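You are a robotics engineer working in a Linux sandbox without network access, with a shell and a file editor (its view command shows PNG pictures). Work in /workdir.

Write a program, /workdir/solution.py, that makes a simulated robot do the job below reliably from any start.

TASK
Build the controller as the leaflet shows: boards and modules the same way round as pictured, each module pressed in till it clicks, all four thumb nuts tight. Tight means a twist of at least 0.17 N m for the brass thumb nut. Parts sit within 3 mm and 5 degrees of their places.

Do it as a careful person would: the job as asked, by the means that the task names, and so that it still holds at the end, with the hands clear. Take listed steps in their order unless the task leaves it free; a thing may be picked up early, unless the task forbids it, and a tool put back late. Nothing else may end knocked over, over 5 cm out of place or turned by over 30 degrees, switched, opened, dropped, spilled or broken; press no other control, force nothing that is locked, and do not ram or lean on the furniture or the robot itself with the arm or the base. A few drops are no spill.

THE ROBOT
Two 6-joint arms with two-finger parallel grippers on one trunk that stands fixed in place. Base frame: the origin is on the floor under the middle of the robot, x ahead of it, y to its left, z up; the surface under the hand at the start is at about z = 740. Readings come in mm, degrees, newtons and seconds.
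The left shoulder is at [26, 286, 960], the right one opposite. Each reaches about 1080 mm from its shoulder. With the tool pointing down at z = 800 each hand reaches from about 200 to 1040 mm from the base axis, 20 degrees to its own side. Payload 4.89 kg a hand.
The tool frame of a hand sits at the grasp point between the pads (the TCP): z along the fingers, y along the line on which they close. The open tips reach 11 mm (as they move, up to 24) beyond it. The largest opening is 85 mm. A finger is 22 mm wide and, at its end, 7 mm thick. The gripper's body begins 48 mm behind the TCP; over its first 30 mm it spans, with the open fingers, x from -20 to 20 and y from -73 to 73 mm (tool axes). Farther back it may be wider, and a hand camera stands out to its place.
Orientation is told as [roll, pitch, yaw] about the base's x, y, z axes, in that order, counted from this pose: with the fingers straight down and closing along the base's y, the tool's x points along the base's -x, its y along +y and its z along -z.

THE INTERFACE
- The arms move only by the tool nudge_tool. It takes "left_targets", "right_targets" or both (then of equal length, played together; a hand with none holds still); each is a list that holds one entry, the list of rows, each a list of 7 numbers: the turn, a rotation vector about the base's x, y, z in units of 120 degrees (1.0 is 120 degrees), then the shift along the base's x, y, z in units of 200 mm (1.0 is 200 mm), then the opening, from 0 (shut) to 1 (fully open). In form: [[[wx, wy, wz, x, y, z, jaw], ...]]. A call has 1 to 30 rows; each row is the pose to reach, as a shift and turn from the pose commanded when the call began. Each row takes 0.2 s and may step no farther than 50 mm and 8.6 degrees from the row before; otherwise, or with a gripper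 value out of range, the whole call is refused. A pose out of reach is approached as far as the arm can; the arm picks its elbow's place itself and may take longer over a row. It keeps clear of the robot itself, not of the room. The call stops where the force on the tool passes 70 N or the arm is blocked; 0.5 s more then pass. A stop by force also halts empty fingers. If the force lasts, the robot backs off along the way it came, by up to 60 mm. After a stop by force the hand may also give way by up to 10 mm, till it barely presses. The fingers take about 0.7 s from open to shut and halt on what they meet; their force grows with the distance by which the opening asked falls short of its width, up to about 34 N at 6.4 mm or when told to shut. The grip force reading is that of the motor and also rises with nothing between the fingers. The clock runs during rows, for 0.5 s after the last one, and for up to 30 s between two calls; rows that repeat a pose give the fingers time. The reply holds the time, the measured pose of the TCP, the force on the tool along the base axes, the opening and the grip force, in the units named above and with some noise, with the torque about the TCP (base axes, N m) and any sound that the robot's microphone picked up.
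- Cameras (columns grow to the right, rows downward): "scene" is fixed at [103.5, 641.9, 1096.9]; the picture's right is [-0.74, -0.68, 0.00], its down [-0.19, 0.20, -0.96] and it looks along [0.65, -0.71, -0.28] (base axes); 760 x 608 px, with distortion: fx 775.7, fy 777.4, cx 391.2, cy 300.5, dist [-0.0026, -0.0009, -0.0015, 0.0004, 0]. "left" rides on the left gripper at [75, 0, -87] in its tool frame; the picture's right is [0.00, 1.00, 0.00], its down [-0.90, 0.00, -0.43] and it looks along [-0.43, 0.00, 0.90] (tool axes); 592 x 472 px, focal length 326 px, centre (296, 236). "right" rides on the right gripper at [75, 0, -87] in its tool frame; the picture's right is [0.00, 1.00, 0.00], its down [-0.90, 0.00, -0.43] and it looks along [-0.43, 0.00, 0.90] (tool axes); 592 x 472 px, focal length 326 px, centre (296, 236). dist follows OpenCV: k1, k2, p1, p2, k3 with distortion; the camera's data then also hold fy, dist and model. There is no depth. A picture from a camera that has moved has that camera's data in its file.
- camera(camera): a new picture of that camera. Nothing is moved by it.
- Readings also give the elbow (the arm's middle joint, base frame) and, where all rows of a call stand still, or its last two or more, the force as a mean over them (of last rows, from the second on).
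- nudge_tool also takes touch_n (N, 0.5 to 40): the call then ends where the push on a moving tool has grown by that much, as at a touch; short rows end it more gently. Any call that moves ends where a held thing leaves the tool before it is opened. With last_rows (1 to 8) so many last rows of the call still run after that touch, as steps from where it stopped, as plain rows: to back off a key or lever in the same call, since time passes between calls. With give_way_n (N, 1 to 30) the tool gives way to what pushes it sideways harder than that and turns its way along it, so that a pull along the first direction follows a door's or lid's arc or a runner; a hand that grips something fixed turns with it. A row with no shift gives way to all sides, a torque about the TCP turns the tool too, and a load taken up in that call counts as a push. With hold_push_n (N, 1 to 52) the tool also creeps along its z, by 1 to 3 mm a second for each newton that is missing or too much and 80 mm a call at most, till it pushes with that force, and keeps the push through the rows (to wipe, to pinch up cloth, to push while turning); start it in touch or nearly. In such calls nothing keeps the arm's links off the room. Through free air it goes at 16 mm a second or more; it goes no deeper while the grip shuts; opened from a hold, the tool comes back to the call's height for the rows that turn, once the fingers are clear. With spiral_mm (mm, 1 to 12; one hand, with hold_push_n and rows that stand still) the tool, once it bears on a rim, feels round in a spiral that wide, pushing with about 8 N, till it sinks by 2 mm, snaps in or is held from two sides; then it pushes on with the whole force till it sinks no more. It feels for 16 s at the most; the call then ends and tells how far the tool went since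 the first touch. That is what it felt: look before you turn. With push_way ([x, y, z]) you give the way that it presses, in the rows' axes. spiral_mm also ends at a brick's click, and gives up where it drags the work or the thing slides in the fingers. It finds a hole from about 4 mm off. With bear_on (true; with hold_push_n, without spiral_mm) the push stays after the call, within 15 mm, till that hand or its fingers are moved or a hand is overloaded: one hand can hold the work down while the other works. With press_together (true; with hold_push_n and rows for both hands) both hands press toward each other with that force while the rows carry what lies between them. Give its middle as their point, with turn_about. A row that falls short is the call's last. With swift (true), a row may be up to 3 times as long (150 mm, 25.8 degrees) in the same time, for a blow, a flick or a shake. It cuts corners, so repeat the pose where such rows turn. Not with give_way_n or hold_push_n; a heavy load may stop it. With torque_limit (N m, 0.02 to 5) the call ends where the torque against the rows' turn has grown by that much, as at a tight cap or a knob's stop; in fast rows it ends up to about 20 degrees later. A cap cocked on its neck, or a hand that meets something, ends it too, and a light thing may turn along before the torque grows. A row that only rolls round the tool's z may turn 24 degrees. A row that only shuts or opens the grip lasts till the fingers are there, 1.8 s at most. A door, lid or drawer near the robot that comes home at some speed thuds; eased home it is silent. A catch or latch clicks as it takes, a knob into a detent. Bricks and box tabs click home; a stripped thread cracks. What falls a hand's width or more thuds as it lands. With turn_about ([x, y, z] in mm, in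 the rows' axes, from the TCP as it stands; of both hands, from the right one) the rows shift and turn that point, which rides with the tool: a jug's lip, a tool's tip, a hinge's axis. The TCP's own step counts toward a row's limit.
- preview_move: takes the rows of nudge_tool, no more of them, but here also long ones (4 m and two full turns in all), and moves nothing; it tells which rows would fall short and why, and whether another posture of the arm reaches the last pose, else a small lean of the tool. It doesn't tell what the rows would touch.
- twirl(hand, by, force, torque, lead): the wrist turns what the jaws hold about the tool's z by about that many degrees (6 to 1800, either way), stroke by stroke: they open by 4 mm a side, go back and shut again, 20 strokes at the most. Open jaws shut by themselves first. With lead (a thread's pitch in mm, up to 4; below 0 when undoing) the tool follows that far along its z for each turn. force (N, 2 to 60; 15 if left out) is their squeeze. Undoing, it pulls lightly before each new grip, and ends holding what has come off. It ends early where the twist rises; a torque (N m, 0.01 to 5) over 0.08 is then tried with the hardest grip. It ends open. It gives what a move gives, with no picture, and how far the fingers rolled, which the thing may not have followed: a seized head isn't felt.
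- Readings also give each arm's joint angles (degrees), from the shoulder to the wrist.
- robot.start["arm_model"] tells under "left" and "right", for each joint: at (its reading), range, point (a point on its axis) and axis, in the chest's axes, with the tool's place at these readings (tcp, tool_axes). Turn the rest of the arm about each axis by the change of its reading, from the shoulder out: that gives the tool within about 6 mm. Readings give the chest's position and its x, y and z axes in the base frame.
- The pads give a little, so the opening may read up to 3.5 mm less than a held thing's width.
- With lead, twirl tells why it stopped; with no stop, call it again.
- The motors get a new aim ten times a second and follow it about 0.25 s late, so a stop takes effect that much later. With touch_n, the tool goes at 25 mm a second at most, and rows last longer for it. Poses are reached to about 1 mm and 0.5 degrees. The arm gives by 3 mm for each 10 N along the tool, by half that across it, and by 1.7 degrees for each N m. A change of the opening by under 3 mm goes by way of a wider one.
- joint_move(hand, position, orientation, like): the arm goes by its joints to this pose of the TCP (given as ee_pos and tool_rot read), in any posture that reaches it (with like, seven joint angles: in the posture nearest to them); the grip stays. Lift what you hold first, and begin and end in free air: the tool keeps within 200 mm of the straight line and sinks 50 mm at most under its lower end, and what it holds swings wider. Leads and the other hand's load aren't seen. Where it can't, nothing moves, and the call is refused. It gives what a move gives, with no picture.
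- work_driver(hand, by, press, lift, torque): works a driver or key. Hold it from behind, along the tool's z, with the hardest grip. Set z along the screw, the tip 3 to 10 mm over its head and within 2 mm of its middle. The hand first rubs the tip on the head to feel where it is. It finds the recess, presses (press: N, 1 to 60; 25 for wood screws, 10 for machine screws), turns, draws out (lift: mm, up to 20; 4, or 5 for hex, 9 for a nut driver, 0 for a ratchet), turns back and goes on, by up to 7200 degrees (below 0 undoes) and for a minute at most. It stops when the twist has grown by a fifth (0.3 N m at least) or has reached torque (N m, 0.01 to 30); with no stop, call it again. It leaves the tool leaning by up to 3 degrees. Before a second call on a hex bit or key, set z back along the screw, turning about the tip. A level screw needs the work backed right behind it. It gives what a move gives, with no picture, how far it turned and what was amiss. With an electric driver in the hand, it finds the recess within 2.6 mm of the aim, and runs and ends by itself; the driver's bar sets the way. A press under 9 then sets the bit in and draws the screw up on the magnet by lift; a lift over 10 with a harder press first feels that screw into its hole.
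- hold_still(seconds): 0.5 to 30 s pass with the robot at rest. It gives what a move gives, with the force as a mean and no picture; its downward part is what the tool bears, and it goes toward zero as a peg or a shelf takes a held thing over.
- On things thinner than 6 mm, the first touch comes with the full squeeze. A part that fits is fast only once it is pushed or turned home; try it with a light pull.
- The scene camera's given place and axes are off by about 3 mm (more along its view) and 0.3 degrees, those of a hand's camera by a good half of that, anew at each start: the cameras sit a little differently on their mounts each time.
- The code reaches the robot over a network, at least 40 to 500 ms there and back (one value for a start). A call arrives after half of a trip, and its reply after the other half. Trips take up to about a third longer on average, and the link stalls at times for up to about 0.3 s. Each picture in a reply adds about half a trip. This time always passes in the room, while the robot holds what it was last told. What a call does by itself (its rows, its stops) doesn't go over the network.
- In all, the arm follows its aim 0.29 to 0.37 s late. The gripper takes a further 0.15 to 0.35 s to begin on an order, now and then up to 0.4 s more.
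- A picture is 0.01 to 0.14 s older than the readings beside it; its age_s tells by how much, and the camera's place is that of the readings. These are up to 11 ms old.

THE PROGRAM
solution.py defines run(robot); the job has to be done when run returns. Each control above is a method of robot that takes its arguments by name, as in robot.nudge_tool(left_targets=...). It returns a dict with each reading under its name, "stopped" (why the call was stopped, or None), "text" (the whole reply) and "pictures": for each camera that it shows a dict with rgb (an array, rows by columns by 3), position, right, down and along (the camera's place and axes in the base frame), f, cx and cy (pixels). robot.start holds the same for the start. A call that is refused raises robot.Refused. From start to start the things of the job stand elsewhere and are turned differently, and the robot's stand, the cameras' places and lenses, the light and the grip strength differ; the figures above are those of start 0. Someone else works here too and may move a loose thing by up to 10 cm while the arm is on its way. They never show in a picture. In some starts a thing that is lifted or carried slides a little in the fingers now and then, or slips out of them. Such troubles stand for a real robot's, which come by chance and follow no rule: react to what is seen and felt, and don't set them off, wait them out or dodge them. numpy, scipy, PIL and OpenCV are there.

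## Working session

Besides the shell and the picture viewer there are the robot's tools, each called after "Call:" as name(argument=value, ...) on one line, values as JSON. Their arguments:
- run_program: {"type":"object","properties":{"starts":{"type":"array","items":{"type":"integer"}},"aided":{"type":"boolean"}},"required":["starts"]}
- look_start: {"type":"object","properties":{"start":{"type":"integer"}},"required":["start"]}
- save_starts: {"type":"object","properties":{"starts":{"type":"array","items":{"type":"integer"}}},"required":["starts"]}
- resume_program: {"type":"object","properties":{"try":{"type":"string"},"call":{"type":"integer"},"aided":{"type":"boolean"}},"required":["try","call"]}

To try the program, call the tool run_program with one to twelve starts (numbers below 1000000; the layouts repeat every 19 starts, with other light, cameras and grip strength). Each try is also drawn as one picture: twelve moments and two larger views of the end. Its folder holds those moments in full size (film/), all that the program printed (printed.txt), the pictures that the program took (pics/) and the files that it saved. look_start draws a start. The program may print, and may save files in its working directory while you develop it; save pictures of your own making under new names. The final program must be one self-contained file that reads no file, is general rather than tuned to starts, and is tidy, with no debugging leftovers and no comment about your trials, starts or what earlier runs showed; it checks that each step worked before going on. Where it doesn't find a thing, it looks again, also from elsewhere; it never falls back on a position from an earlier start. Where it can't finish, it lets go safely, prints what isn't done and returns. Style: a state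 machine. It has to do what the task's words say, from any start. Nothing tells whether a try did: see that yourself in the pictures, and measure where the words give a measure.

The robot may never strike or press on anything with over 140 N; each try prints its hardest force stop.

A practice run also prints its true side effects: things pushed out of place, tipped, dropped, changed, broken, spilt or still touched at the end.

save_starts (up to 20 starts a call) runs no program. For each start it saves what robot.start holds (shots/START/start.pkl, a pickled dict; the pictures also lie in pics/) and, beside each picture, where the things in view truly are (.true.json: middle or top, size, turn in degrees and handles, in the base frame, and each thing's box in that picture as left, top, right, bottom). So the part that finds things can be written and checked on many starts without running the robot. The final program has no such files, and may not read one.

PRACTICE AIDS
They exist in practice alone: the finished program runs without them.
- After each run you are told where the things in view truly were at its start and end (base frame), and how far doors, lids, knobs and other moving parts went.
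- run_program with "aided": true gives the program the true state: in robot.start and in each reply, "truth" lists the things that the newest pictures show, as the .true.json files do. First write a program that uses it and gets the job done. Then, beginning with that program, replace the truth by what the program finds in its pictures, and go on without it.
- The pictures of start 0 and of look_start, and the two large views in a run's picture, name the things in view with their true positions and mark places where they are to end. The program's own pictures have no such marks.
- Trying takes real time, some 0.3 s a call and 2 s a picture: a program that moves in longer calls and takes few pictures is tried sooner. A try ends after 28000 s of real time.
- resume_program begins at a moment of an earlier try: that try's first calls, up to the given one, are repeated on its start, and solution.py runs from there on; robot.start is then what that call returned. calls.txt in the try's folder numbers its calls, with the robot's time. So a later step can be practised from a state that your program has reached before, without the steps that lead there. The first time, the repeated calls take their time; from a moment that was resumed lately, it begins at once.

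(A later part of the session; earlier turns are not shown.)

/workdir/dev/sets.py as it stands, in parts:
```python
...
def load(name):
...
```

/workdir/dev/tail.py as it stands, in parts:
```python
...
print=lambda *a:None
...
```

Call:
run_program(starts=[7,9,10,11,12,14,15,18,22,23], aided=true)

```text
start 7: the program ran to its end; ended at 822 s after 466 calls; force stops 0; side effects: none; picture: runs/015_start7/film.png
truly, at the start (base frame, mm): controller base middle [771.0, 30.0, 775.0], turned -94.0 degrees; power board middle [598.0, 361.0, 767.0], turned 38.0 degrees; logic board middle [810.0, 381.0, 763.0], turned 83.0 degrees; long red spacer middle [644.0, -221.0, 763.0], turned 136.0 degrees; long red spacer middle [877.0, -52.0, 763.0], turned -60.0 degrees; long red spacer middle [943.0, -197.0, 763.0], turned 86.0 degrees; long red spacer middle [731.0, -407.0, 763.0], turned 159.0 degrees; motor driver module middle [788.0, -105.0, 757.0], turned -158.0 degrees; motor driver module middle [709.0, -115.0, 757.0], turned 142.0 degrees; plug-in relay middle [1010.0, -257.0, 758.0], turned 161.0 degrees; blade fuse middle [610.0, 138.0, 754.0], turned -104.0 degrees; processor module middle [960.0, -341.0, 750.0], turned 130.0 degrees; radio module middle [616.0, 23.0, 750.0], turned -84.0 degrees; terminal plug middle [810.0, -408.0, 752.0], turned -94.0 degrees; terminal plug middle [880.0, 113.0, 752.0], turned -3.0 degrees; brass thumb nut middle [668.0, 8.0, 746.0], turned 156.0 degrees
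truly, at the end (base frame, mm): controller base middle [756.0, 123.0, 779.0], turned -42.0 degrees; power board middle [755.0, 123.0, 775.0], turned -42.0 degrees; logic board middle [755.0, 119.0, 818.0], turned -42.0 degrees; long red spacer middle [781.0, 43.0, 780.0], turned 30.0 degrees; long red spacer middle [675.0, 140.0, 784.0], turned 150.0 degrees; motor driver module middle [710.0, 135.0, 776.0], turned -42.0 degrees; blade fuse middle [772.0, 77.0, 775.0], turned -42.0 degrees; processor module middle [960.0, -341.0, 750.0], turned 130.0 degrees; radio module middle [616.0, 23.0, 750.0], turned -84.0 degrees; terminal plug middle [810.0, -408.0, 752.0], turned -94.0 degrees; terminal plug middle [887.0, 143.0, 746.0], turned -46.0 degrees; brass thumb nut middle [731.0, 201.0, 822.0], turned -82.0 degrees; brass thumb nut middle [501.0, 3.0, 746.0], turned -132.0 degrees; brass thumb nut middle [829.0, -215.0, 751.0], turned -116.0 degrees; brass thumb nut middle [887.0, -259.0, 750.0], turned 0.0 degrees

start 9: the program ran to its end; ended at 1833 s after 710 calls; force stops 0; side effects: none; picture: runs/015_start9/film.png
truly, at the start (base frame, mm): controller base middle [566.0, 18.0, 775.0], turned -1.0 degrees; power board middle [632.0, 355.0, 770.0], turned -2.0 degrees; logic board middle [785.0, 305.0, 765.0], turned -88.0 degrees; long red spacer middle [505.0, -179.0, 763.0], turned -166.0 degrees; long red spacer middle [722.0, 43.0, 763.0], turned -35.0 degrees; long red spacer middle [823.0, -29.0, 763.0], turned 131.0 degrees; long red spacer middle [481.0, -307.0, 763.0], turned 169.0 degrees; motor driver module middle [732.0, -361.0, 753.0], turned 122.0 degrees; motor driver module middle [804.0, 93.0, 753.0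], turned -65.0 degrees; plug-in relay middle [640.0, -365.0, 758.0], turned 152.0 degrees; blade fuse middle [766.0, -63.0, 754.0], turned -120.0 degrees; processor module middle [671.0, -265.0, 754.0], turned -33.0 degrees; radio module middle [847.0, 22.0, 750.0], turned 71.0 degrees; terminal plug middle [803.0, -147.0, 756.0], turned -105.0 degrees; terminal plug middle [550.0, -216.0, 752.0], turned 59.0 degrees; brass thumb nut middle [935.0, -266.0, 746.0], turned 147.0 degrees
truly, at the end (base frame, mm): controller base middle [563.0, 20.0, 775.0], turned -1.0 degrees; power board middle [563.0, 20.0, 771.0], turned -1.0 degrees; logic board middle [563.0, 17.0, 814.0], turned -1.0 degrees; long red spacer middle [636.0, 61.0, 780.0], turned 180.0 degrees; long red spacer middle [635.0, -23.0, 780.0], turned -65.0 degrees; long red spacer middle [491.0, 63.0, 780.0], turned 62.0 degrees; long red spacer middle [491.0, -21.0, 780.0], turned 179.0 degrees; motor driver module middle [521.0, 0.0, 772.0], turned -1.0 degrees; motor driver module middle [522.0, 42.0, 772.0], turned -1.0 degrees; plug-in relay middle [606.0, 38.0, 777.0], turned -2.0 degrees; blade fuse middle [606.0, -4.0, 773.0], turned -1.0 degrees; processor module middle [524.0, 19.0, 817.0], turned -1.0 degrees; radio module middle [602.0, 22.0, 816.0], turned -1.0 degrees; terminal plug middle [583.0, 57.0, 819.0], turned -1.0 degrees; terminal plug middle [545.0, 58.0, 819.0], turned -1.0 degrees; brass thumb nut middle [491.0, -21.0, 811.0], turned -104.0 degrees

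start 10: the program ran to its end; ended at 1568 s after 655 calls; force stops 0; side effects: none; picture: runs/015_start10/film.png
truly, at the start (base frame, mm): controller base middle [668.0, 40.0, 775.0], turned -90.0 degrees; power board middle [546.0, 338.0, 769.0], turned 25.0 degrees; logic board middle [720.0, 289.0, 765.0], turned -100.0 degrees; long red spacer middle [803.0, 33.0, 763.0], turned 128.0 degrees; long red spacer middle [504.0, -1.0, 763.0], turned -77.0 degrees; long red spacer middle [871.0, -252.0, 763.0], turned -3.0 degrees; long red spacer middle [493.0, -287.0, 763.0], turned 124.0 degrees; motor driver module middle [450.0, -224.0, 753.0], turned 107.0 degrees; motor driver module middle [602.0, -348.0, 753.0], turned 1.0 degrees; plug-in relay middle [598.0, -207.0, 762.0], turned 52.0 degrees; blade fuse middle [692.0, -111.0, 758.0], turned -91.0 degrees; processor module middle [613.0, -90.0, 754.0], turned 74.0 degrees; radio module middle [533.0, -362.0, 750.0], turned 172.0 degrees; terminal plug middle [470.0, -149.0, 752.0], turned 61.0 degrees; terminal plug middle [667.0, -340.0, 752.0], turned -101.0 degrees; brass thumb nut middle [545.0, -1.0, 746.0], turned 47.0 degrees
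truly, at the end (base frame, mm): controller base middle [667.0, 41.0, 775.0], turned -90.0 degrees; power board middle [668.0, 40.0, 771.0], turned -90.0 degrees; logic board middle [665.0, 40.0, 814.0], turned -90.0 degrees; long red spacer middle [709.0, -31.0, 780.0], turned -145.0 degrees; long red spacer middle [625.0, 112.0, 780.0], turned -39.0 degrees; long red spacer middle [626.0, -31.0, 780.0], turned 141.0 degrees; motor driver module middle [647.0, 82.0, 772.0], turned -90.0 degrees; plug-in relay middle [687.0, -3.0, 777.0], turned -90.0 degrees; blade fuse middle [645.0, -3.0, 773.0], turned -90.0 degrees; processor module middle [667.0, 79.0, 817.0], turned -90.0 degrees; radio module middle [670.0, 1.0, 816.0], turned -89.0 degrees; terminal plug middle [706.0, 59.0, 819.0], turned -90.0 degrees; terminal plug middle [706.0, 22.0, 819.0], turned -90.0 degrees; brass thumb nut middle [709.0, 113.0, 811.0], turned 125.0 degrees; brass thumb nut middle [710.0, -31.0, 811.0], turned 108.0 degrees; brass thumb nut middle [626.0, -31.0, 811.0], turned -52.0 degrees

start 11: the program ran to its end; ended at 2134 s after 844 calls; force stops 0; side effects: none; picture: runs/015_start11/film.png
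truly, at the start (base frame, mm): controller base middle [618.0, 1.0, 775.0], turned 90.0 degrees; power board middle [562.0, 194.0, 770.0], turned -89.0 degrees; logic board middle [757.0, 316.0, 762.0], turned 77.0 degrees; long red spacer middle [814.0, -15.0, 763.0], turned 77.0 degrees; long red spacer middle [903.0, -314.0, 763.0], turned -155.0 degrees; long red spacer middle [582.0, -295.0, 767.0], turned 178.0 degrees; long red spacer middle [862.0, -268.0, 763.0], turned 117.0 degrees; motor driver module middle [508.0, -258.0, 753.0], turned -149.0 degrees; motor driver module middle [892.0, -379.0, 753.0], turned -67.0 degrees; plug-in relay middle [737.0, -213.0, 762.0], turned 14.0 degrees; blade fuse middle [780.0, -103.0, 754.0], turned 92.0 degrees; processor module middle [656.0, -424.0, 750.0], turned 32.0 degrees; radio module middle [386.0, -217.0, 750.0], turned -75.0 degrees; terminal plug middle [756.0, -452.0, 752.0], turned -91.0 degrees; terminal plug middle [729.0, -40.0, 752.0], turned 1.0 degrees; brass thumb nut middle [627.0, -186.0, 750.0], turned -159.0 degrees
truly, at the end (base frame, mm): controller base middle [612.0, 4.0, 775.0], turned 93.0 degrees; power board middle [612.0, 3.0, 771.0], turned 93.0 degrees; logic board middle [615.0, 4.0, 814.0], turned 93.0 degrees; long red spacer middle [574.0, -70.0, 780.0], turned 94.0 degrees; long red spacer middle [658.0, -66.0, 780.0], turned -145.0 degrees; long red spacer middle [566.0, 73.0, 780.0], turned -62.0 degrees; long red spacer middle [650.0, 78.0, 780.0], turned 97.0 degrees; motor driver module middle [594.0, -40.0, 772.0], turned 93.0 degrees; plug-in relay middle [591.0, 45.0, 777.0], turned 94.0 degrees; processor module middle [615.0, -35.0, 817.0], turned 93.0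 degrees; radio module middle [609.0, 42.0, 816.0], turned 93.0 degrees; terminal plug middle [573.0, 21.0, 819.0], turned 93.0 degrees; terminal plug middle [575.0, -17.0, 819.0], turned 93.0 degrees; brass thumb nut middle [650.0, 78.0, 811.0], turned 72.0 degrees; brass thumb nut middle [574.0, -70.0, 811.0], turned 66.0 degrees; brass thumb nut middle [566.0, 73.0, 811.0], turned -121.0 degrees

start 12: the program ran to its end; ended at 1700 s after 691 calls; force stops 0; side effects: none; picture: runs/015_start12/film.png
truly, at the start (base frame, mm): controller base middle [607.0, -17.0, 775.0], turned -100.0 degrees; power board middle [554.0, 287.0, 770.0], turned -95.0 degrees; logic board middle [700.0, 294.0, 765.0], turned -94.0 degrees; long red spacer middle [719.0, 22.0, 763.0], turned 98.0 degrees; long red spacer middle [499.0, -118.0, 763.0], turned 1.0 degrees; long red spacer middle [576.0, -350.0, 767.0], turned 116.0 degrees; long red spacer middle [832.0, -238.0, 763.0], turned 118.0 degrees; motor driver module middle [860.0, -393.0, 753.0], turned -159.0 degrees; motor driver module middle [515.0, -202.0, 757.0], turned 87.0 degrees; plug-in relay middle [496.0, -72.0, 758.0], turned 169.0 degrees; blade fuse middle [495.0, -397.0, 754.0], turned -14.0 degrees; processor module middle [408.0, -199.0, 750.0], turned 112.0 degrees; radio module middle [737.0, -114.0, 750.0], turned 48.0 degrees; terminal plug middle [569.0, -421.0, 752.0], turned -93.0 degrees; terminal plug middle [747.0, -46.0, 752.0], turned -8.0 degrees; brass thumb nut middle [495.0, 65.0, 746.0], turned 61.0 degrees
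truly, at the end (base frame, mm): controller base middle [607.0, -17.0, 775.0], turned -99.0 degrees; power board middle [608.0, -17.0, 771.0], turned -99.0 degrees; logic board middle [605.0, -16.0, 814.0], turned -99.0 degrees; long red spacer middle [638.0, -94.0, 780.0], turned 73.0 degrees; long red spacer middle [554.0, -81.0, 780.0], turned 139.0 degrees; long red spacer middle [578.0, 61.0, 780.0], turned 83.0 degrees; plug-in relay middle [620.0, -62.0, 777.0], turned -99.0 degrees; processor module middle [613.0, 22.0, 817.0], turned -99.0 degrees; radio module middle [603.0, -56.0, 816.0], turned -99.0 degrees; terminal plug middle [642.0, -42.0, 819.0], turned -100.0 degrees; terminal plug middle [648.0, -4.0, 819.0], turned -99.0 degrees; brass thumb nut middle [660.0, 48.0, 811.0], turned 145.0 degrees; brass thumb nut middle [637.0, -94.0, 811.0], turned 137.0 degrees; brass thumb nut middle [577.0, 61.0, 811.0], turned 51.0 degrees; brass thumb nut middle [554.0, -81.0, 811.0], turned -71.0 degrees; board tray middle [625.0, 271.0, 747.0], turned -85.0 degrees

start 14: the program ran to its end; ended at 832 s after 419 calls; force stops 0; side effects: none; picture: runs/015_start14/film.png
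truly, at the start (base frame, mm): controller base middle [688.0, -43.0, 775.0], turned -171.0 degrees; power board middle [519.0, 168.0, 764.0], turned -73.0 degrees; logic board middle [671.0, 297.0, 765.0], turned -89.0 degrees; long red spacer middle [662.0, -392.0, 763.0], turned 10.0 degrees; long red spacer middle [659.0, -444.0, 763.0], turned -88.0 degrees; long red spacer middle [661.0, -258.0, 767.0], turned -75.0 degrees; long red spacer middle [825.0, -462.0, 763.0], turned 18.0 degrees; motor driver module middle [611.0, -422.0, 753.0], turned 71.0 degrees; motor driver module middle [942.0, -351.0, 753.0], turned -12.0 degrees; plug-in relay middle [867.0, -330.0, 758.0], turned 178.0 degrees; blade fuse middle [452.0, -79.0, 754.0], turned -20.0 degrees; processor module middle [513.0, -275.0, 750.0], turned 161.0 degrees; radio module middle [648.0, 84.0, 750.0], turned 174.0 degrees; terminal plug middle [777.0, -244.0, 756.0], turned -111.0 degrees; terminal plug middle [721.0, 82.0, 752.0], turned -12.0 degrees; brass thumb nut middle [688.0, -198.0, 750.0], turned 39.0 degrees
truly, at the end (base frame, mm): controller base middle [688.0, -43.0, 775.0], turned -171.0 degrees; power board middle [688.0, -42.0, 771.0], turned -171.0 degrees; logic board middle [688.0, -40.0, 814.0], turned -171.0 degrees; long red spacer middle [624.0, -96.0, 780.0], turned 9.0 degrees; long red spacer middle [610.0, -13.0, 780.0], turned -171.0 degrees; plug-in relay middle [648.0, -68.0, 777.0], turned -171.0 degrees; blade fuse middle [641.0, -26.0, 773.0], turned -171.0 degrees; processor module middle [513.0, -275.0, 750.0], turned 161.0 degrees; radio module middle [648.0, 84.0, 750.0], turned 174.0 degrees; terminal plug middle [777.0, -244.0, 756.0], turned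 -111.0 degrees; terminal plug middle [721.0, 82.0, 752.0], turned -12.0 degrees; brass thumb nut middle [688.0, -198.0, 750.0], turned 39.0 degrees; brass thumb nut middle [875.0, -289.0, 746.0], turned -103.0 degrees; brass thumb nut middle [766.0, -73.0, 811.0], turned -64.0 degrees; brass thumb nut middle [595.0, -265.0, 750.0], turned -133.0 degrees; board tray middle [659.0, 248.0, 747.0], turned -84.0 degrees

start 15: the program ran to its end; ended at 1536 s after 550 calls; force stops 0; side effects: none; picture: runs/015_start15/film.png
truly, at the start (base frame, mm): controller base middle [719.0, 62.0, 775.0], turned 22.0 degrees; power board middle [602.0, 324.0, 770.0], turned 73.0 degrees; logic board middle [778.0, 295.0, 765.0], turned -104.0 degrees; long red spacer middle [924.0, -257.0, 763.0], turned -130.0 degrees; long red spacer middle [552.0, -283.0, 763.0], turned 77.0 degrees; long red spacer middle [563.0, 63.0, 763.0], turned 165.0 degrees; long red spacer middle [741.0, -118.0, 767.0], turned -2.0 degrees; motor driver module middle [886.0, -351.0, 753.0], turned 110.0 degrees; motor driver module middle [815.0, -103.0, 757.0], turned 174.0 degrees; plug-in relay middle [600.0, -378.0, 758.0], turned -84.0 degrees; blade fuse middle [460.0, -309.0, 754.0], turned 141.0 degrees; processor module middle [698.0, -69.0, 750.0], turned -70.0 degrees; radio module middle [492.0, -202.0, 750.0], turned -174.0 degrees; terminal plug middle [776.0, -153.0, 756.0], turned 124.0 degrees; terminal plug middle [532.0, -363.0, 752.0], turned -38.0 degrees; brass thumb nut middle [495.0, 134.0, 746.0], turned 22.0 degrees
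truly, at the end (base frame, mm): controller base middle [719.0, 64.0, 775.0], turned 22.0 degrees; power board middle [719.0, 65.0, 771.0], turned 22.0 degrees; logic board middle [720.0, 61.0, 814.0], turned 21.0 degrees; long red spacer middle [667.0, -1.0, 780.0], turned -161.0 degrees; long red spacer middle [637.0, 77.0, 780.0], turned 139.0 degrees; motor driver module middle [672.0, 69.0, 772.0], turned 22.0 degrees; motor driver module middle [688.0, 30.0, 772.0], turned 21.0 degrees; processor module middle [698.0, -69.0, 750.0], turned -70.0 degrees; radio module middle [492.0, -202.0, 750.0], turned -174.0 degrees; terminal plug middle [776.0, -153.0, 756.0], turned 124.0 degrees; terminal plug middle [532.0, -363.0, 752.0], turned -38.0 degrees; brass thumb nut middle [770.0, 130.0, 811.0], turned 90.0 degrees; brass thumb nut middle [636.0, 76.0, 811.0], turned -48.0 degrees; brass thumb nut middle [697.0, -280.0, 751.0], turned 122.0 degrees; brass thumb nut middle [801.0, 52.0, 811.0], turned 26.0 degrees

start 18: the program ran to its end; ended at 1732 s after 662 calls; force stops 0; side effects: none; picture: runs/015_start18/film.png
truly, at the start (base frame, mm): controller base middle [706.0, -3.0, 775.0], turned -95.0 degrees; power board middle [617.0, 308.0, 770.0], turned 138.0 degrees; logic board middle [778.0, 259.0, 765.0], turned -92.0 degrees; long red spacer middle [817.0, -352.0, 767.0], turned 139.0 degrees; long red spacer middle [534.0, -63.0, 763.0], turned -166.0 degrees; long red spacer middle [514.0, 1.0, 763.0], turned 148.0 degrees; long red spacer middle [847.0, -2.0, 763.0], turned -73.0 degrees; motor driver module middle [922.0, -309.0, 753.0], turned -65.0 degrees; motor driver module middle [900.0, -383.0,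 753.0], turned 84.0 degrees; plug-in relay middle [655.0, -437.0, 758.0], turned 178.0 degrees; blade fuse middle [598.0, -23.0, 754.0], turned 164.0 degrees; processor module middle [637.0, -315.0, 754.0], turned -156.0 degrees; radio module middle [785.0, -314.0, 754.0], turned 75.0 degrees; terminal plug middle [684.0, -179.0, 756.0], turned 83.0 degrees; terminal plug middle [596.0, 51.0, 752.0], turned 31.0 degrees; brass thumb nut middle [758.0, -424.0, 746.0], turned 171.0 degrees
truly, at the end (base frame, mm): controller base middle [704.0, -3.0, 775.0], turned -95.0 degrees; power board middle [704.0, -3.0, 771.0], turned -95.0 degrees; logic board middle [702.0, -2.0, 814.0], turned -95.0 degrees; long red spacer middle [669.0, 73.0, 780.0], turned 145.0 degrees; long red spacer middle [656.0, -70.0, 780.0], turned -157.0 degrees; motor driver module middle [687.0, 41.0, 772.0], turned -95.0 degrees; blade fuse middle [677.0, -43.0, 773.0], turned -95.0 degrees; processor module middle [708.0, 37.0, 817.0], turned -95.0 degrees; radio module middle [703.0, -41.0, 816.0], turned -96.0 degrees; terminal plug middle [744.0, 13.0, 819.0], turned -95.0 degrees; terminal plug middle [740.0, -24.0, 819.0], turned -95.0 degrees; brass thumb nut middle [739.0, -78.0, 811.0], turned -135.0 degrees; brass thumb nut middle [656.0, -70.0, 811.0], turned -10.0 degrees; brass thumb nut middle [752.0, 65.0, 811.0], turned 35.0 degrees; brass thumb nut middle [669.0, 73.0, 811.0], turned -120.0 degrees

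start 22: the program ran to its end; ended at 1402 s after 529 calls; force stops 0; side effects: none; picture: runs/015_start22/film.png
truly, at the start (base frame, mm): controller base middle [618.0, -10.0, 775.0], turned -90.0 degrees; power board middle [517.0, 305.0, 770.0], turned -106.0 degrees; logic board middle [682.0, 236.0, 765.0], turned -98.0 degrees; long red spacer middle [515.0, 57.0, 763.0], turned -38.0 degrees; long red spacer middle [580.0, -370.0, 763.0], turned -121.0 degrees; long red spacer middle [757.0, -74.0, 763.0], turned 43.0 degrees; long red spacer middle [398.0, -365.0, 763.0], turned -173.0 degrees; motor driver module middle [827.0, -341.0, 753.0], turned 96.0 degrees; motor driver module middle [681.0, -273.0, 757.0], turned -120.0 degrees; plug-in relay middle [345.0, -216.0, 758.0], turned -49.0 degrees; blade fuse middle [735.0, 50.0, 754.0], turned 81.0 degrees; processor module middle [628.0, -424.0, 750.0], turned 40.0 degrees; radio module middle [715.0, -356.0, 754.0], turned -44.0 degrees; terminal plug middle [797.0, -394.0, 752.0], turned -176.0 degrees; terminal plug middle [428.0, -308.0, 752.0], turned -136.0 degrees; brass thumb nut middle [518.0, -84.0, 746.0], turned 54.0 degrees
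truly, at the end (base frame, mm): controller base middle [616.0, -11.0, 775.0], turned -91.0 degrees; power board middle [615.0, -12.0, 771.0], turned -91.0 degrees; logic board middle [614.0, -11.0, 814.0], turned -91.0 degrees; long red spacer middle [659.0, 60.0, 780.0], turned -29.0 degrees; long red spacer middle [573.0, -82.0, 780.0], turned -95.0 degrees; long red spacer middle [657.0, -84.0, 780.0], turned 39.0 degrees; long red spacer middle [575.0, 61.0, 780.0], turned -178.0 degrees; motor driver module middle [637.0, 30.0, 772.0], turned -91.0 degrees; motor driver module middle [595.0, 31.0, 772.0], turned -91.0 degrees; plug-in relay middle [634.0, -55.0, 777.0], turned -91.0 degrees; blade fuse middle [592.0, -54.0, 773.0], turned -91.0 degrees; processor module middle [628.0, -424.0, 750.0], turned 40.0 degrees; radio module middle [715.0, -356.0, 754.0], turned -44.0 degrees; terminal plug middle [797.0, -394.0, 752.0], turned -176.0 degrees; terminal plug middle [428.0, -308.0, 752.0], turned -136.0 degrees; brass thumb nut middle [573.0, -83.0, 811.0], turned 150.0 degrees

start 23: the program ran to its end; ended at 1730 s after 760 calls; force stops 0; side effects: none; picture: runs/015_start23/film.png
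truly, at the start (base frame, mm): controller base middle [768.0, 40.0, 775.0], turned -90.0 degrees; power board middle [653.0, 286.0, 769.0], turned -155.0 degrees; logic board middle [823.0, 346.0, 765.0], turned -75.0 degrees; long red spacer middle [934.0, -203.0, 746.0], turned -94.0 degrees; long red spacer middle [654.0, 37.0, 763.0], turned -62.0 degrees; long red spacer middle [645.0, -316.0, 763.0], turned -110.0 degrees; long red spacer middle [879.0, 36.0, 763.0], turned 95.0 degrees; motor driver module middle [616.0, -225.0, 753.0], turned 158.0 degrees; motor driver module middle [656.0, -375.0, 753.0], turned -61.0 degrees; plug-in relay middle [561.0, -152.0, 758.0], turned -70.0 degrees; blade fuse middle [1031.0, -181.0, 754.0], turned 45.0 degrees; processor module middle [1027.0, -255.0, 750.0], turned 112.0 degrees; radio module middle [894.0, 85.0, 750.0], turned 130.0 degrees; terminal plug middle [637.0, -16.0, 752.0], turned -71.0 degrees; terminal plug middle [724.0, -189.0, 756.0], turned 107.0 degrees; brass thumb nut middle [515.0, -160.0, 746.0], turned -24.0 degrees
truly, at the end (base frame, mm): controller base middle [767.0, 42.0, 775.0], turned -90.0 degrees; power board middle [766.0, 42.0, 771.0], turned -90.0 degrees; logic board middle [764.0, 41.0, 814.0], turned -90.0 degrees; long red spacer middle [725.0, 114.0, 780.0], turned -37.0 degrees; long red spacer middle [724.0, -30.0, 780.0], turned -83.0 degrees; long red spacer middle [808.0, -31.0, 780.0], turned 83.0 degrees; motor driver module middle [745.0, 85.0, 772.0], turned -90.0 degrees; processor module middle [766.0, 80.0, 817.0], turned -90.0 degrees; radio module middle [769.0, 2.0, 816.0], turned -90.0 degrees; terminal plug middle [805.0, 22.0, 819.0], turned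 -90.0 degrees; terminal plug middle [805.0, 60.0, 819.0], turned -90.0 degrees; brass thumb nut middle [809.0, 114.0, 811.0], turned 72.0 degrees; brass thumb nut middle [725.0, 114.0, 811.0], turned 158.0 degrees; brass thumb nut middle [808.0, -30.0, 811.0], turned 178.0 degrees; brass thumb nut middle [724.0, -30.0, 811.0], turned 34.0 degrees
```

```bash
cd /workdir && python -m dev.sum 015
```

```text
7 (L7) END t=822 real 1733 cpu 103 left 8 calls 466 mem 261 spirals 1 via table 2 
    start_nut #360 nut did not take thread; carry #367 controller is not to be seen++; carry #385 held thing left tool; carry #433 there is no free way for left arm++++++
9 (L9) END t=1832 real 3616 cpu 114 left 0 calls 710 mem 230 spirals 0 via table 1 
    approach #197 spacer lies otherwise than it seemed; grasp #584 fingers did not shut on processor+++
10 (L10) END t=1568 real 3243 cpu 105 left 0 calls 655 mem 229 spirals 1 via table 2 
11 (L11) END t=2134 real 4320 cpu 155 left 0 calls 844 mem 359 spirals 3 via table 1 
    approach #223 spacer lies otherwise than it seemed; check #334 logic board is not at its place; sweep #370 no logic board is to be seen+; grasp #482 fingers did not shut on nut; carry #582 held thing left tool; start_nut #620 nut did not take thread
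12 (L12) END t=1700 real 3502 cpu 143 left 0 calls 691 mem 276 spirals 4 via table 1 
    slide_on #223 spacer did not go down studs; approach #450 nut is no longer where it was+; approach #458 nut lies otherwise than it seemed
14 (L14) END t=832 real 1634 cpu 146 left 7 calls 419 mem 275 spirals 0 via table 1 
    approach #149 fuse lies otherwise than it seemed; carry #399 right arm has no place to look from++++++++++++; carry #412 there is no free way for right arm; finish #417 there is no free way for right arm
15 (L15) END t=1536 real 3014 cpu 236 left 5 calls 550 mem 230 spirals 0 via table 1 
    approach #142 fuse lies otherwise than it seemed; approach #501 no hand can get at nut++++++++++++
18 (L18) END t=1731 real 3463 cpu 126 left 0 calls 662 mem 321 spirals 0 via table 1 
22 (L3) END t=1402 real 2867 cpu 106 left 5 calls 529 mem 274 spirals 0 via table 1 
    approach #231 spacer lies otherwise than it seemed; carry #395 held thing left tool; carry #510 there is no free way for right arm+++++++++++++
23 (L4) END t=1730 real 3408 cpu 112 left 0 calls 760 mem 251 spirals 1 via table 4 
    approach #309 spacer lies otherwise than it seemed; carry #446 held thing left tool; approach #541 nut is no longer where it was; approach #615 radio lies otherwise than it seemed
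```

```bash
cd /workdir && cat dev/tr.sh; dev/tr.sh 015_start7 335 392 | cut -c1-200 | head -40; cat > dev/calls.py <<'E'
import pickle,sys,glob
d=pickle.load(open(f'/workdir/runs/{sys.argv[1]}/rec.pkl','rb'))
for c in d['calls']:
    if int(sys.argv[2])<=c[0]<=int(sys.argv[3]) and c[1]!='camera':
        s=c[2].get('hand') or ('left' if 'left_targets' in c[2] else 'right');r=c[3]
        print(c[0],len(c[2].get(s+'_targets',[[]])[0]),[k for k in c[2] if 'targ' not in k],r.get(s+'_ee_pos'),r.get(s+'_tool_rot'),'F',r.get(s+'_mean force') or r.get(s+'_ft_force'),'w',r.get(s+'_gripper_width'),str(r.get('stopped') or '').split('hand): ')[-1][:30],r.get('heard',''))
E
python -m dev.calls 015_start7 349 364
```

```text
#!/bin/bash
# tr.sh run from to [grep -v pattern]
awk -v a=$2 -v b=$3 '{ if (match($0,/#[0-9]+/)) n=substr($0,RSTART+1,RLENGTH-1)+0; if (n>=a && n<=b) print }' /workdir/runs/$1/trace.txt | grep -v -E "${4:-^  (carry|release|recover) |locate}" | sed -E 's/ +/ /g; s/ cpu [0-9.]+//; s/\[ /[/g; s/ \]/]/g' | cut -c1-210
 grasp #335 t=568 w 23.2
 hold #345 nut d [0. -0.4 -1.5] r 0.4 m 0.75,0.55 before err [-0.4 0.5 -0.3] yaw -0.6 tilt 0.3/1 after err [-0.1 0.7 1.2] yaw -0.6 tilt 0.7/1
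 start_nut #350 t=592 height 23.3 F [-0.6 -1.7 -8.8]
 pull False [-1.58, -1.66, 0.68] [836.1, 836.1, 836.0]
 !! TROUBLE start_nut #360 the nut did not take the thread
 !! TROUBLE carry #367 the controller is not to be seen
 !! TROUBLE carry #374 the controller is not to be seen
 !! TROUBLE carry #381 the controller is not to be seen
 #385 nudge_tool stop=the held thing left the tool; the commanded pose is now the heard=thud F=[0.4, 0.3, -0.7] w=0.0 at=[791.2, 88.6, 1011.7] 
 !! TROUBLE carry #385 stopped in row 4 (left hand): the held thing left the tool; the commanded pose is now the measured one
 look_nearby #386 t=656 lacking {} odd plug [886.9 144.2 747.4] h-46 t89; nut [690.7 270.2 745.6] h-1 t14
 approach #390 t=660 right nut [586.5 -324.3 746.4] h-14 t0 w24/38 final=False lean 0 cost 5.9 err [-0.5 -0.3 0.4] yaw -4.2 tilt 0.0/0
349 2 [] [812.0, 103.6, 843.2] [0.0, 0.3, 117.8] F [-0.2, 0.2, -0.5] w 23.2  
350 2 [] [811.9, 103.7, 842.9] [-0.3, -0.4, 117.9] F [-0.8, -0.9, 0.5] w 23.2  
351 7 [] [812.1, 103.7, 837.0] [-0.3, -0.3, 117.9] F [1.67, 1.4, 0.45] w 23.2  
352 4 [] [812.2, 103.7, 837.0] [-0.3, -0.3, 117.9] F [-0.96, 1.58, 5.58] w 23.2  
353 30 ['torque_limit'] [812.3, 102.6, 836.2] [0.0, -0.4, -121.6] F [-0.4, -2.0, 6.0] w 23.2  
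354 6 ['torque_limit'] [812.0, 103.0, 836.0] [0.1, -0.2, -169.6] F [-1.8, 0.4, 5.2] w 23.2  
355 5 [] [812.0, 103.0, 836.1] [0.1, -0.2, -169.6] F [-1.57, 0.15, 4.32] w 23.2  
356 6 [] [812.0, 103.0, 836.1] [0.1, -0.2, -169.7] F [-1.58, -1.66, 0.68] w 23.2  
357 4 [] [812.0, 103.0, 836.0] [0.1, -0.2, -169.7] F [-4.0, -1.9, 8.4] w 23.2  
358 30 [] [812.7, 103.9, 836.3] [0.1, 0.3, 76.6] F [0.6, -0.9, 5.1] w 23.2  
359 5 [] [812.2, 103.7, 836.3] [0.0, -0.1, 118.1] F [-1.7, -0.6, 5.9] w 23.2  
360 2 [] [811.9, 103.2, 856.3] [-0.3, -0.2, 118.2] F [-0.6, -1.7, -8.8] w 23.2  
361 1 [] [812.5, 102.8, 856.8] [-0.3, -0.2, 118.2] F [-0.5, -1.11, -8.23] w 23.9  
362 3 [] [780.6, 82.8, 913.5] [-0.2, 0.3, 118.3] F [-1.1, -1.0, -8.6] w 23.9  
364 4 [] [792.0, 92.3, 1052.5] [0.2, 0.6, 118.6] F [-0.3, -0.2, -10.6] w 23.3  
```

```bash
cd /workdir && export OMP_NUM_THREADS=1 && cat > /tmp/t2.py <<'E'
import pickle,glob,numpy as np
for f in sorted(glob.glob('runs/015*/rec.pkl')):
    d=pickle.load(open(f,'rb'));C={c[0]:c for c in d['calls']};o=[]
    for n,name,blob in d['snaps']:
        if name in('press_in','slide_on','start_nut'):
            s=pickle.loads(blob);a=s['arms'][s['plan']['arm']];o.append(a['side'][0]+'%.1f'%(a['aim'][2,3]-C[n][3][a['side']+'_ee_pos'][2]))
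    print(f[9:16],' '.join(o))
d=pickle.load(open('runs/015_start7/rec.pkl','rb'));aim=np.array(d['start']['left_ee_pos']);last=0
for c in d['calls'][:352]:
    if 'left_targets' in c[2]:
        aim=aim+np.array(c[2]['left_targets'][0][-1][3:6])*200;p=np.array(c[3]['left_ee_pos'])
        if c[3]['stopped'] or 'hold_push_n' in c[2]: aim=p;print('  reset',c[0],c[3]['left_ft_force'],str(c[3]['stopped'])[30:60])
        elif abs((aim-p)[2]-last)>1.5: last=(aim-p)[2];print(c[0],(aim-p).round(1),c[3]['left_ft_force'])
E
python /tmp/t2.py
```

```text
start10 l-0.2 r0.6 r0.4 r0.1 r0.1 r0.9 r0.0 r0.7 r0.9 l0.5 l0.9 l-0.3 l0.1 r-0.0 r-0.2 r0.6 r-0.2 r0.4
start11 l0.2 r0.4 r-0.8 r0.6 r0.8 r0.9 r0.2 r0.2 r0.7 l-0.8 r-0.1 r-0.8 r-0.5 l3.0 l2.9 l-0.4 r-0.5 r-0.7 r0.4 r-1.3
start12 l-0.9 r0.6 r2.8 r1.5 r0.8 r3.8 r0.4 r1.2 r0.3 r0.2 l1.7 l2.1 r2.1 r0.1 r0.0 r0.3 r1.2 l-3.5 r0.8
start14 l0.6 r0.0 r0.8 l0.1 r-0.4 r0.7 r0.2 r-0.2 r-0.5 l-0.2 r-0.0
start15 l0.2 r-0.2 r-0.5 r0.5 r-0.6 r0.3 r-0.6 r0.1 r0.5 l-0.3 r0.7 r0.2 r0.4
start18 l0.1 r-0.4 r0.1 r0.0 r-0.2 r0.2 r-0.2 r-0.1 r0.1 l-0.8 r0.4 r0.2 r-0.0 r-0.9 r0.0 r0.2 r-0.4 r-0.1
start22 l0.9 r0.3 r0.4 r0.4 r0.5 r0.2 r1.3 r0.1 r-0.5 r-0.1 r-0.1 r0.9 r0.8
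start23 l0.2 r0.1 r0.2 r-0.4 r-1.2 l-2.1 l-1.5 r-0.3 r-0.4 l-2.2 l-1.6 r-0.5 r-0.2 r-1.1 l0.7 r-1.0 r0.0 r-0.7
start7/ l-0.8 r0.6 r0.7 r0.3 r0.3 l-0.2 r1.2 r1.2 r0.5 l4.8 l4.4
start9/ l-0.2 l0.3 r0.1 r0.6 r-0.3 r-0.5 r0.5 r0.1 r-0.9 l-1.6 r-0.1 r0.5 r0.0 r0.4 r0.6 r0.5 r-0.3 r0.2
  reset 80 [-1.3, 0.3, 0.3]  the force on the tool changed
217 [ 0.1  0.4 -3. ] [2.8, -1.3, 1.3]
218 [0.3 0.2 1.2] [2.6, -1.4, -0.9]
  reset 219 [2.2, -3.2, 7.5] 
222 [ 0.5 -1.1  4.4] [-0.4, 0.0, 0.3]
326 [ 1.2 -0.2  1. ] [-1.0, 1.2, 5.9]
329 [ 1.2 -0.2  4.4] [0.1, -0.4, -0.2]
346 [1.1 0.2 6.2] [3.5, 2.1, -2.8]
348 [ 1.8 -0.1  4.4] [-0.4, -0.5, -0.5]
352 [ 1.  -0.4  0.7] [-0.1, 1.8, 5.8]
```

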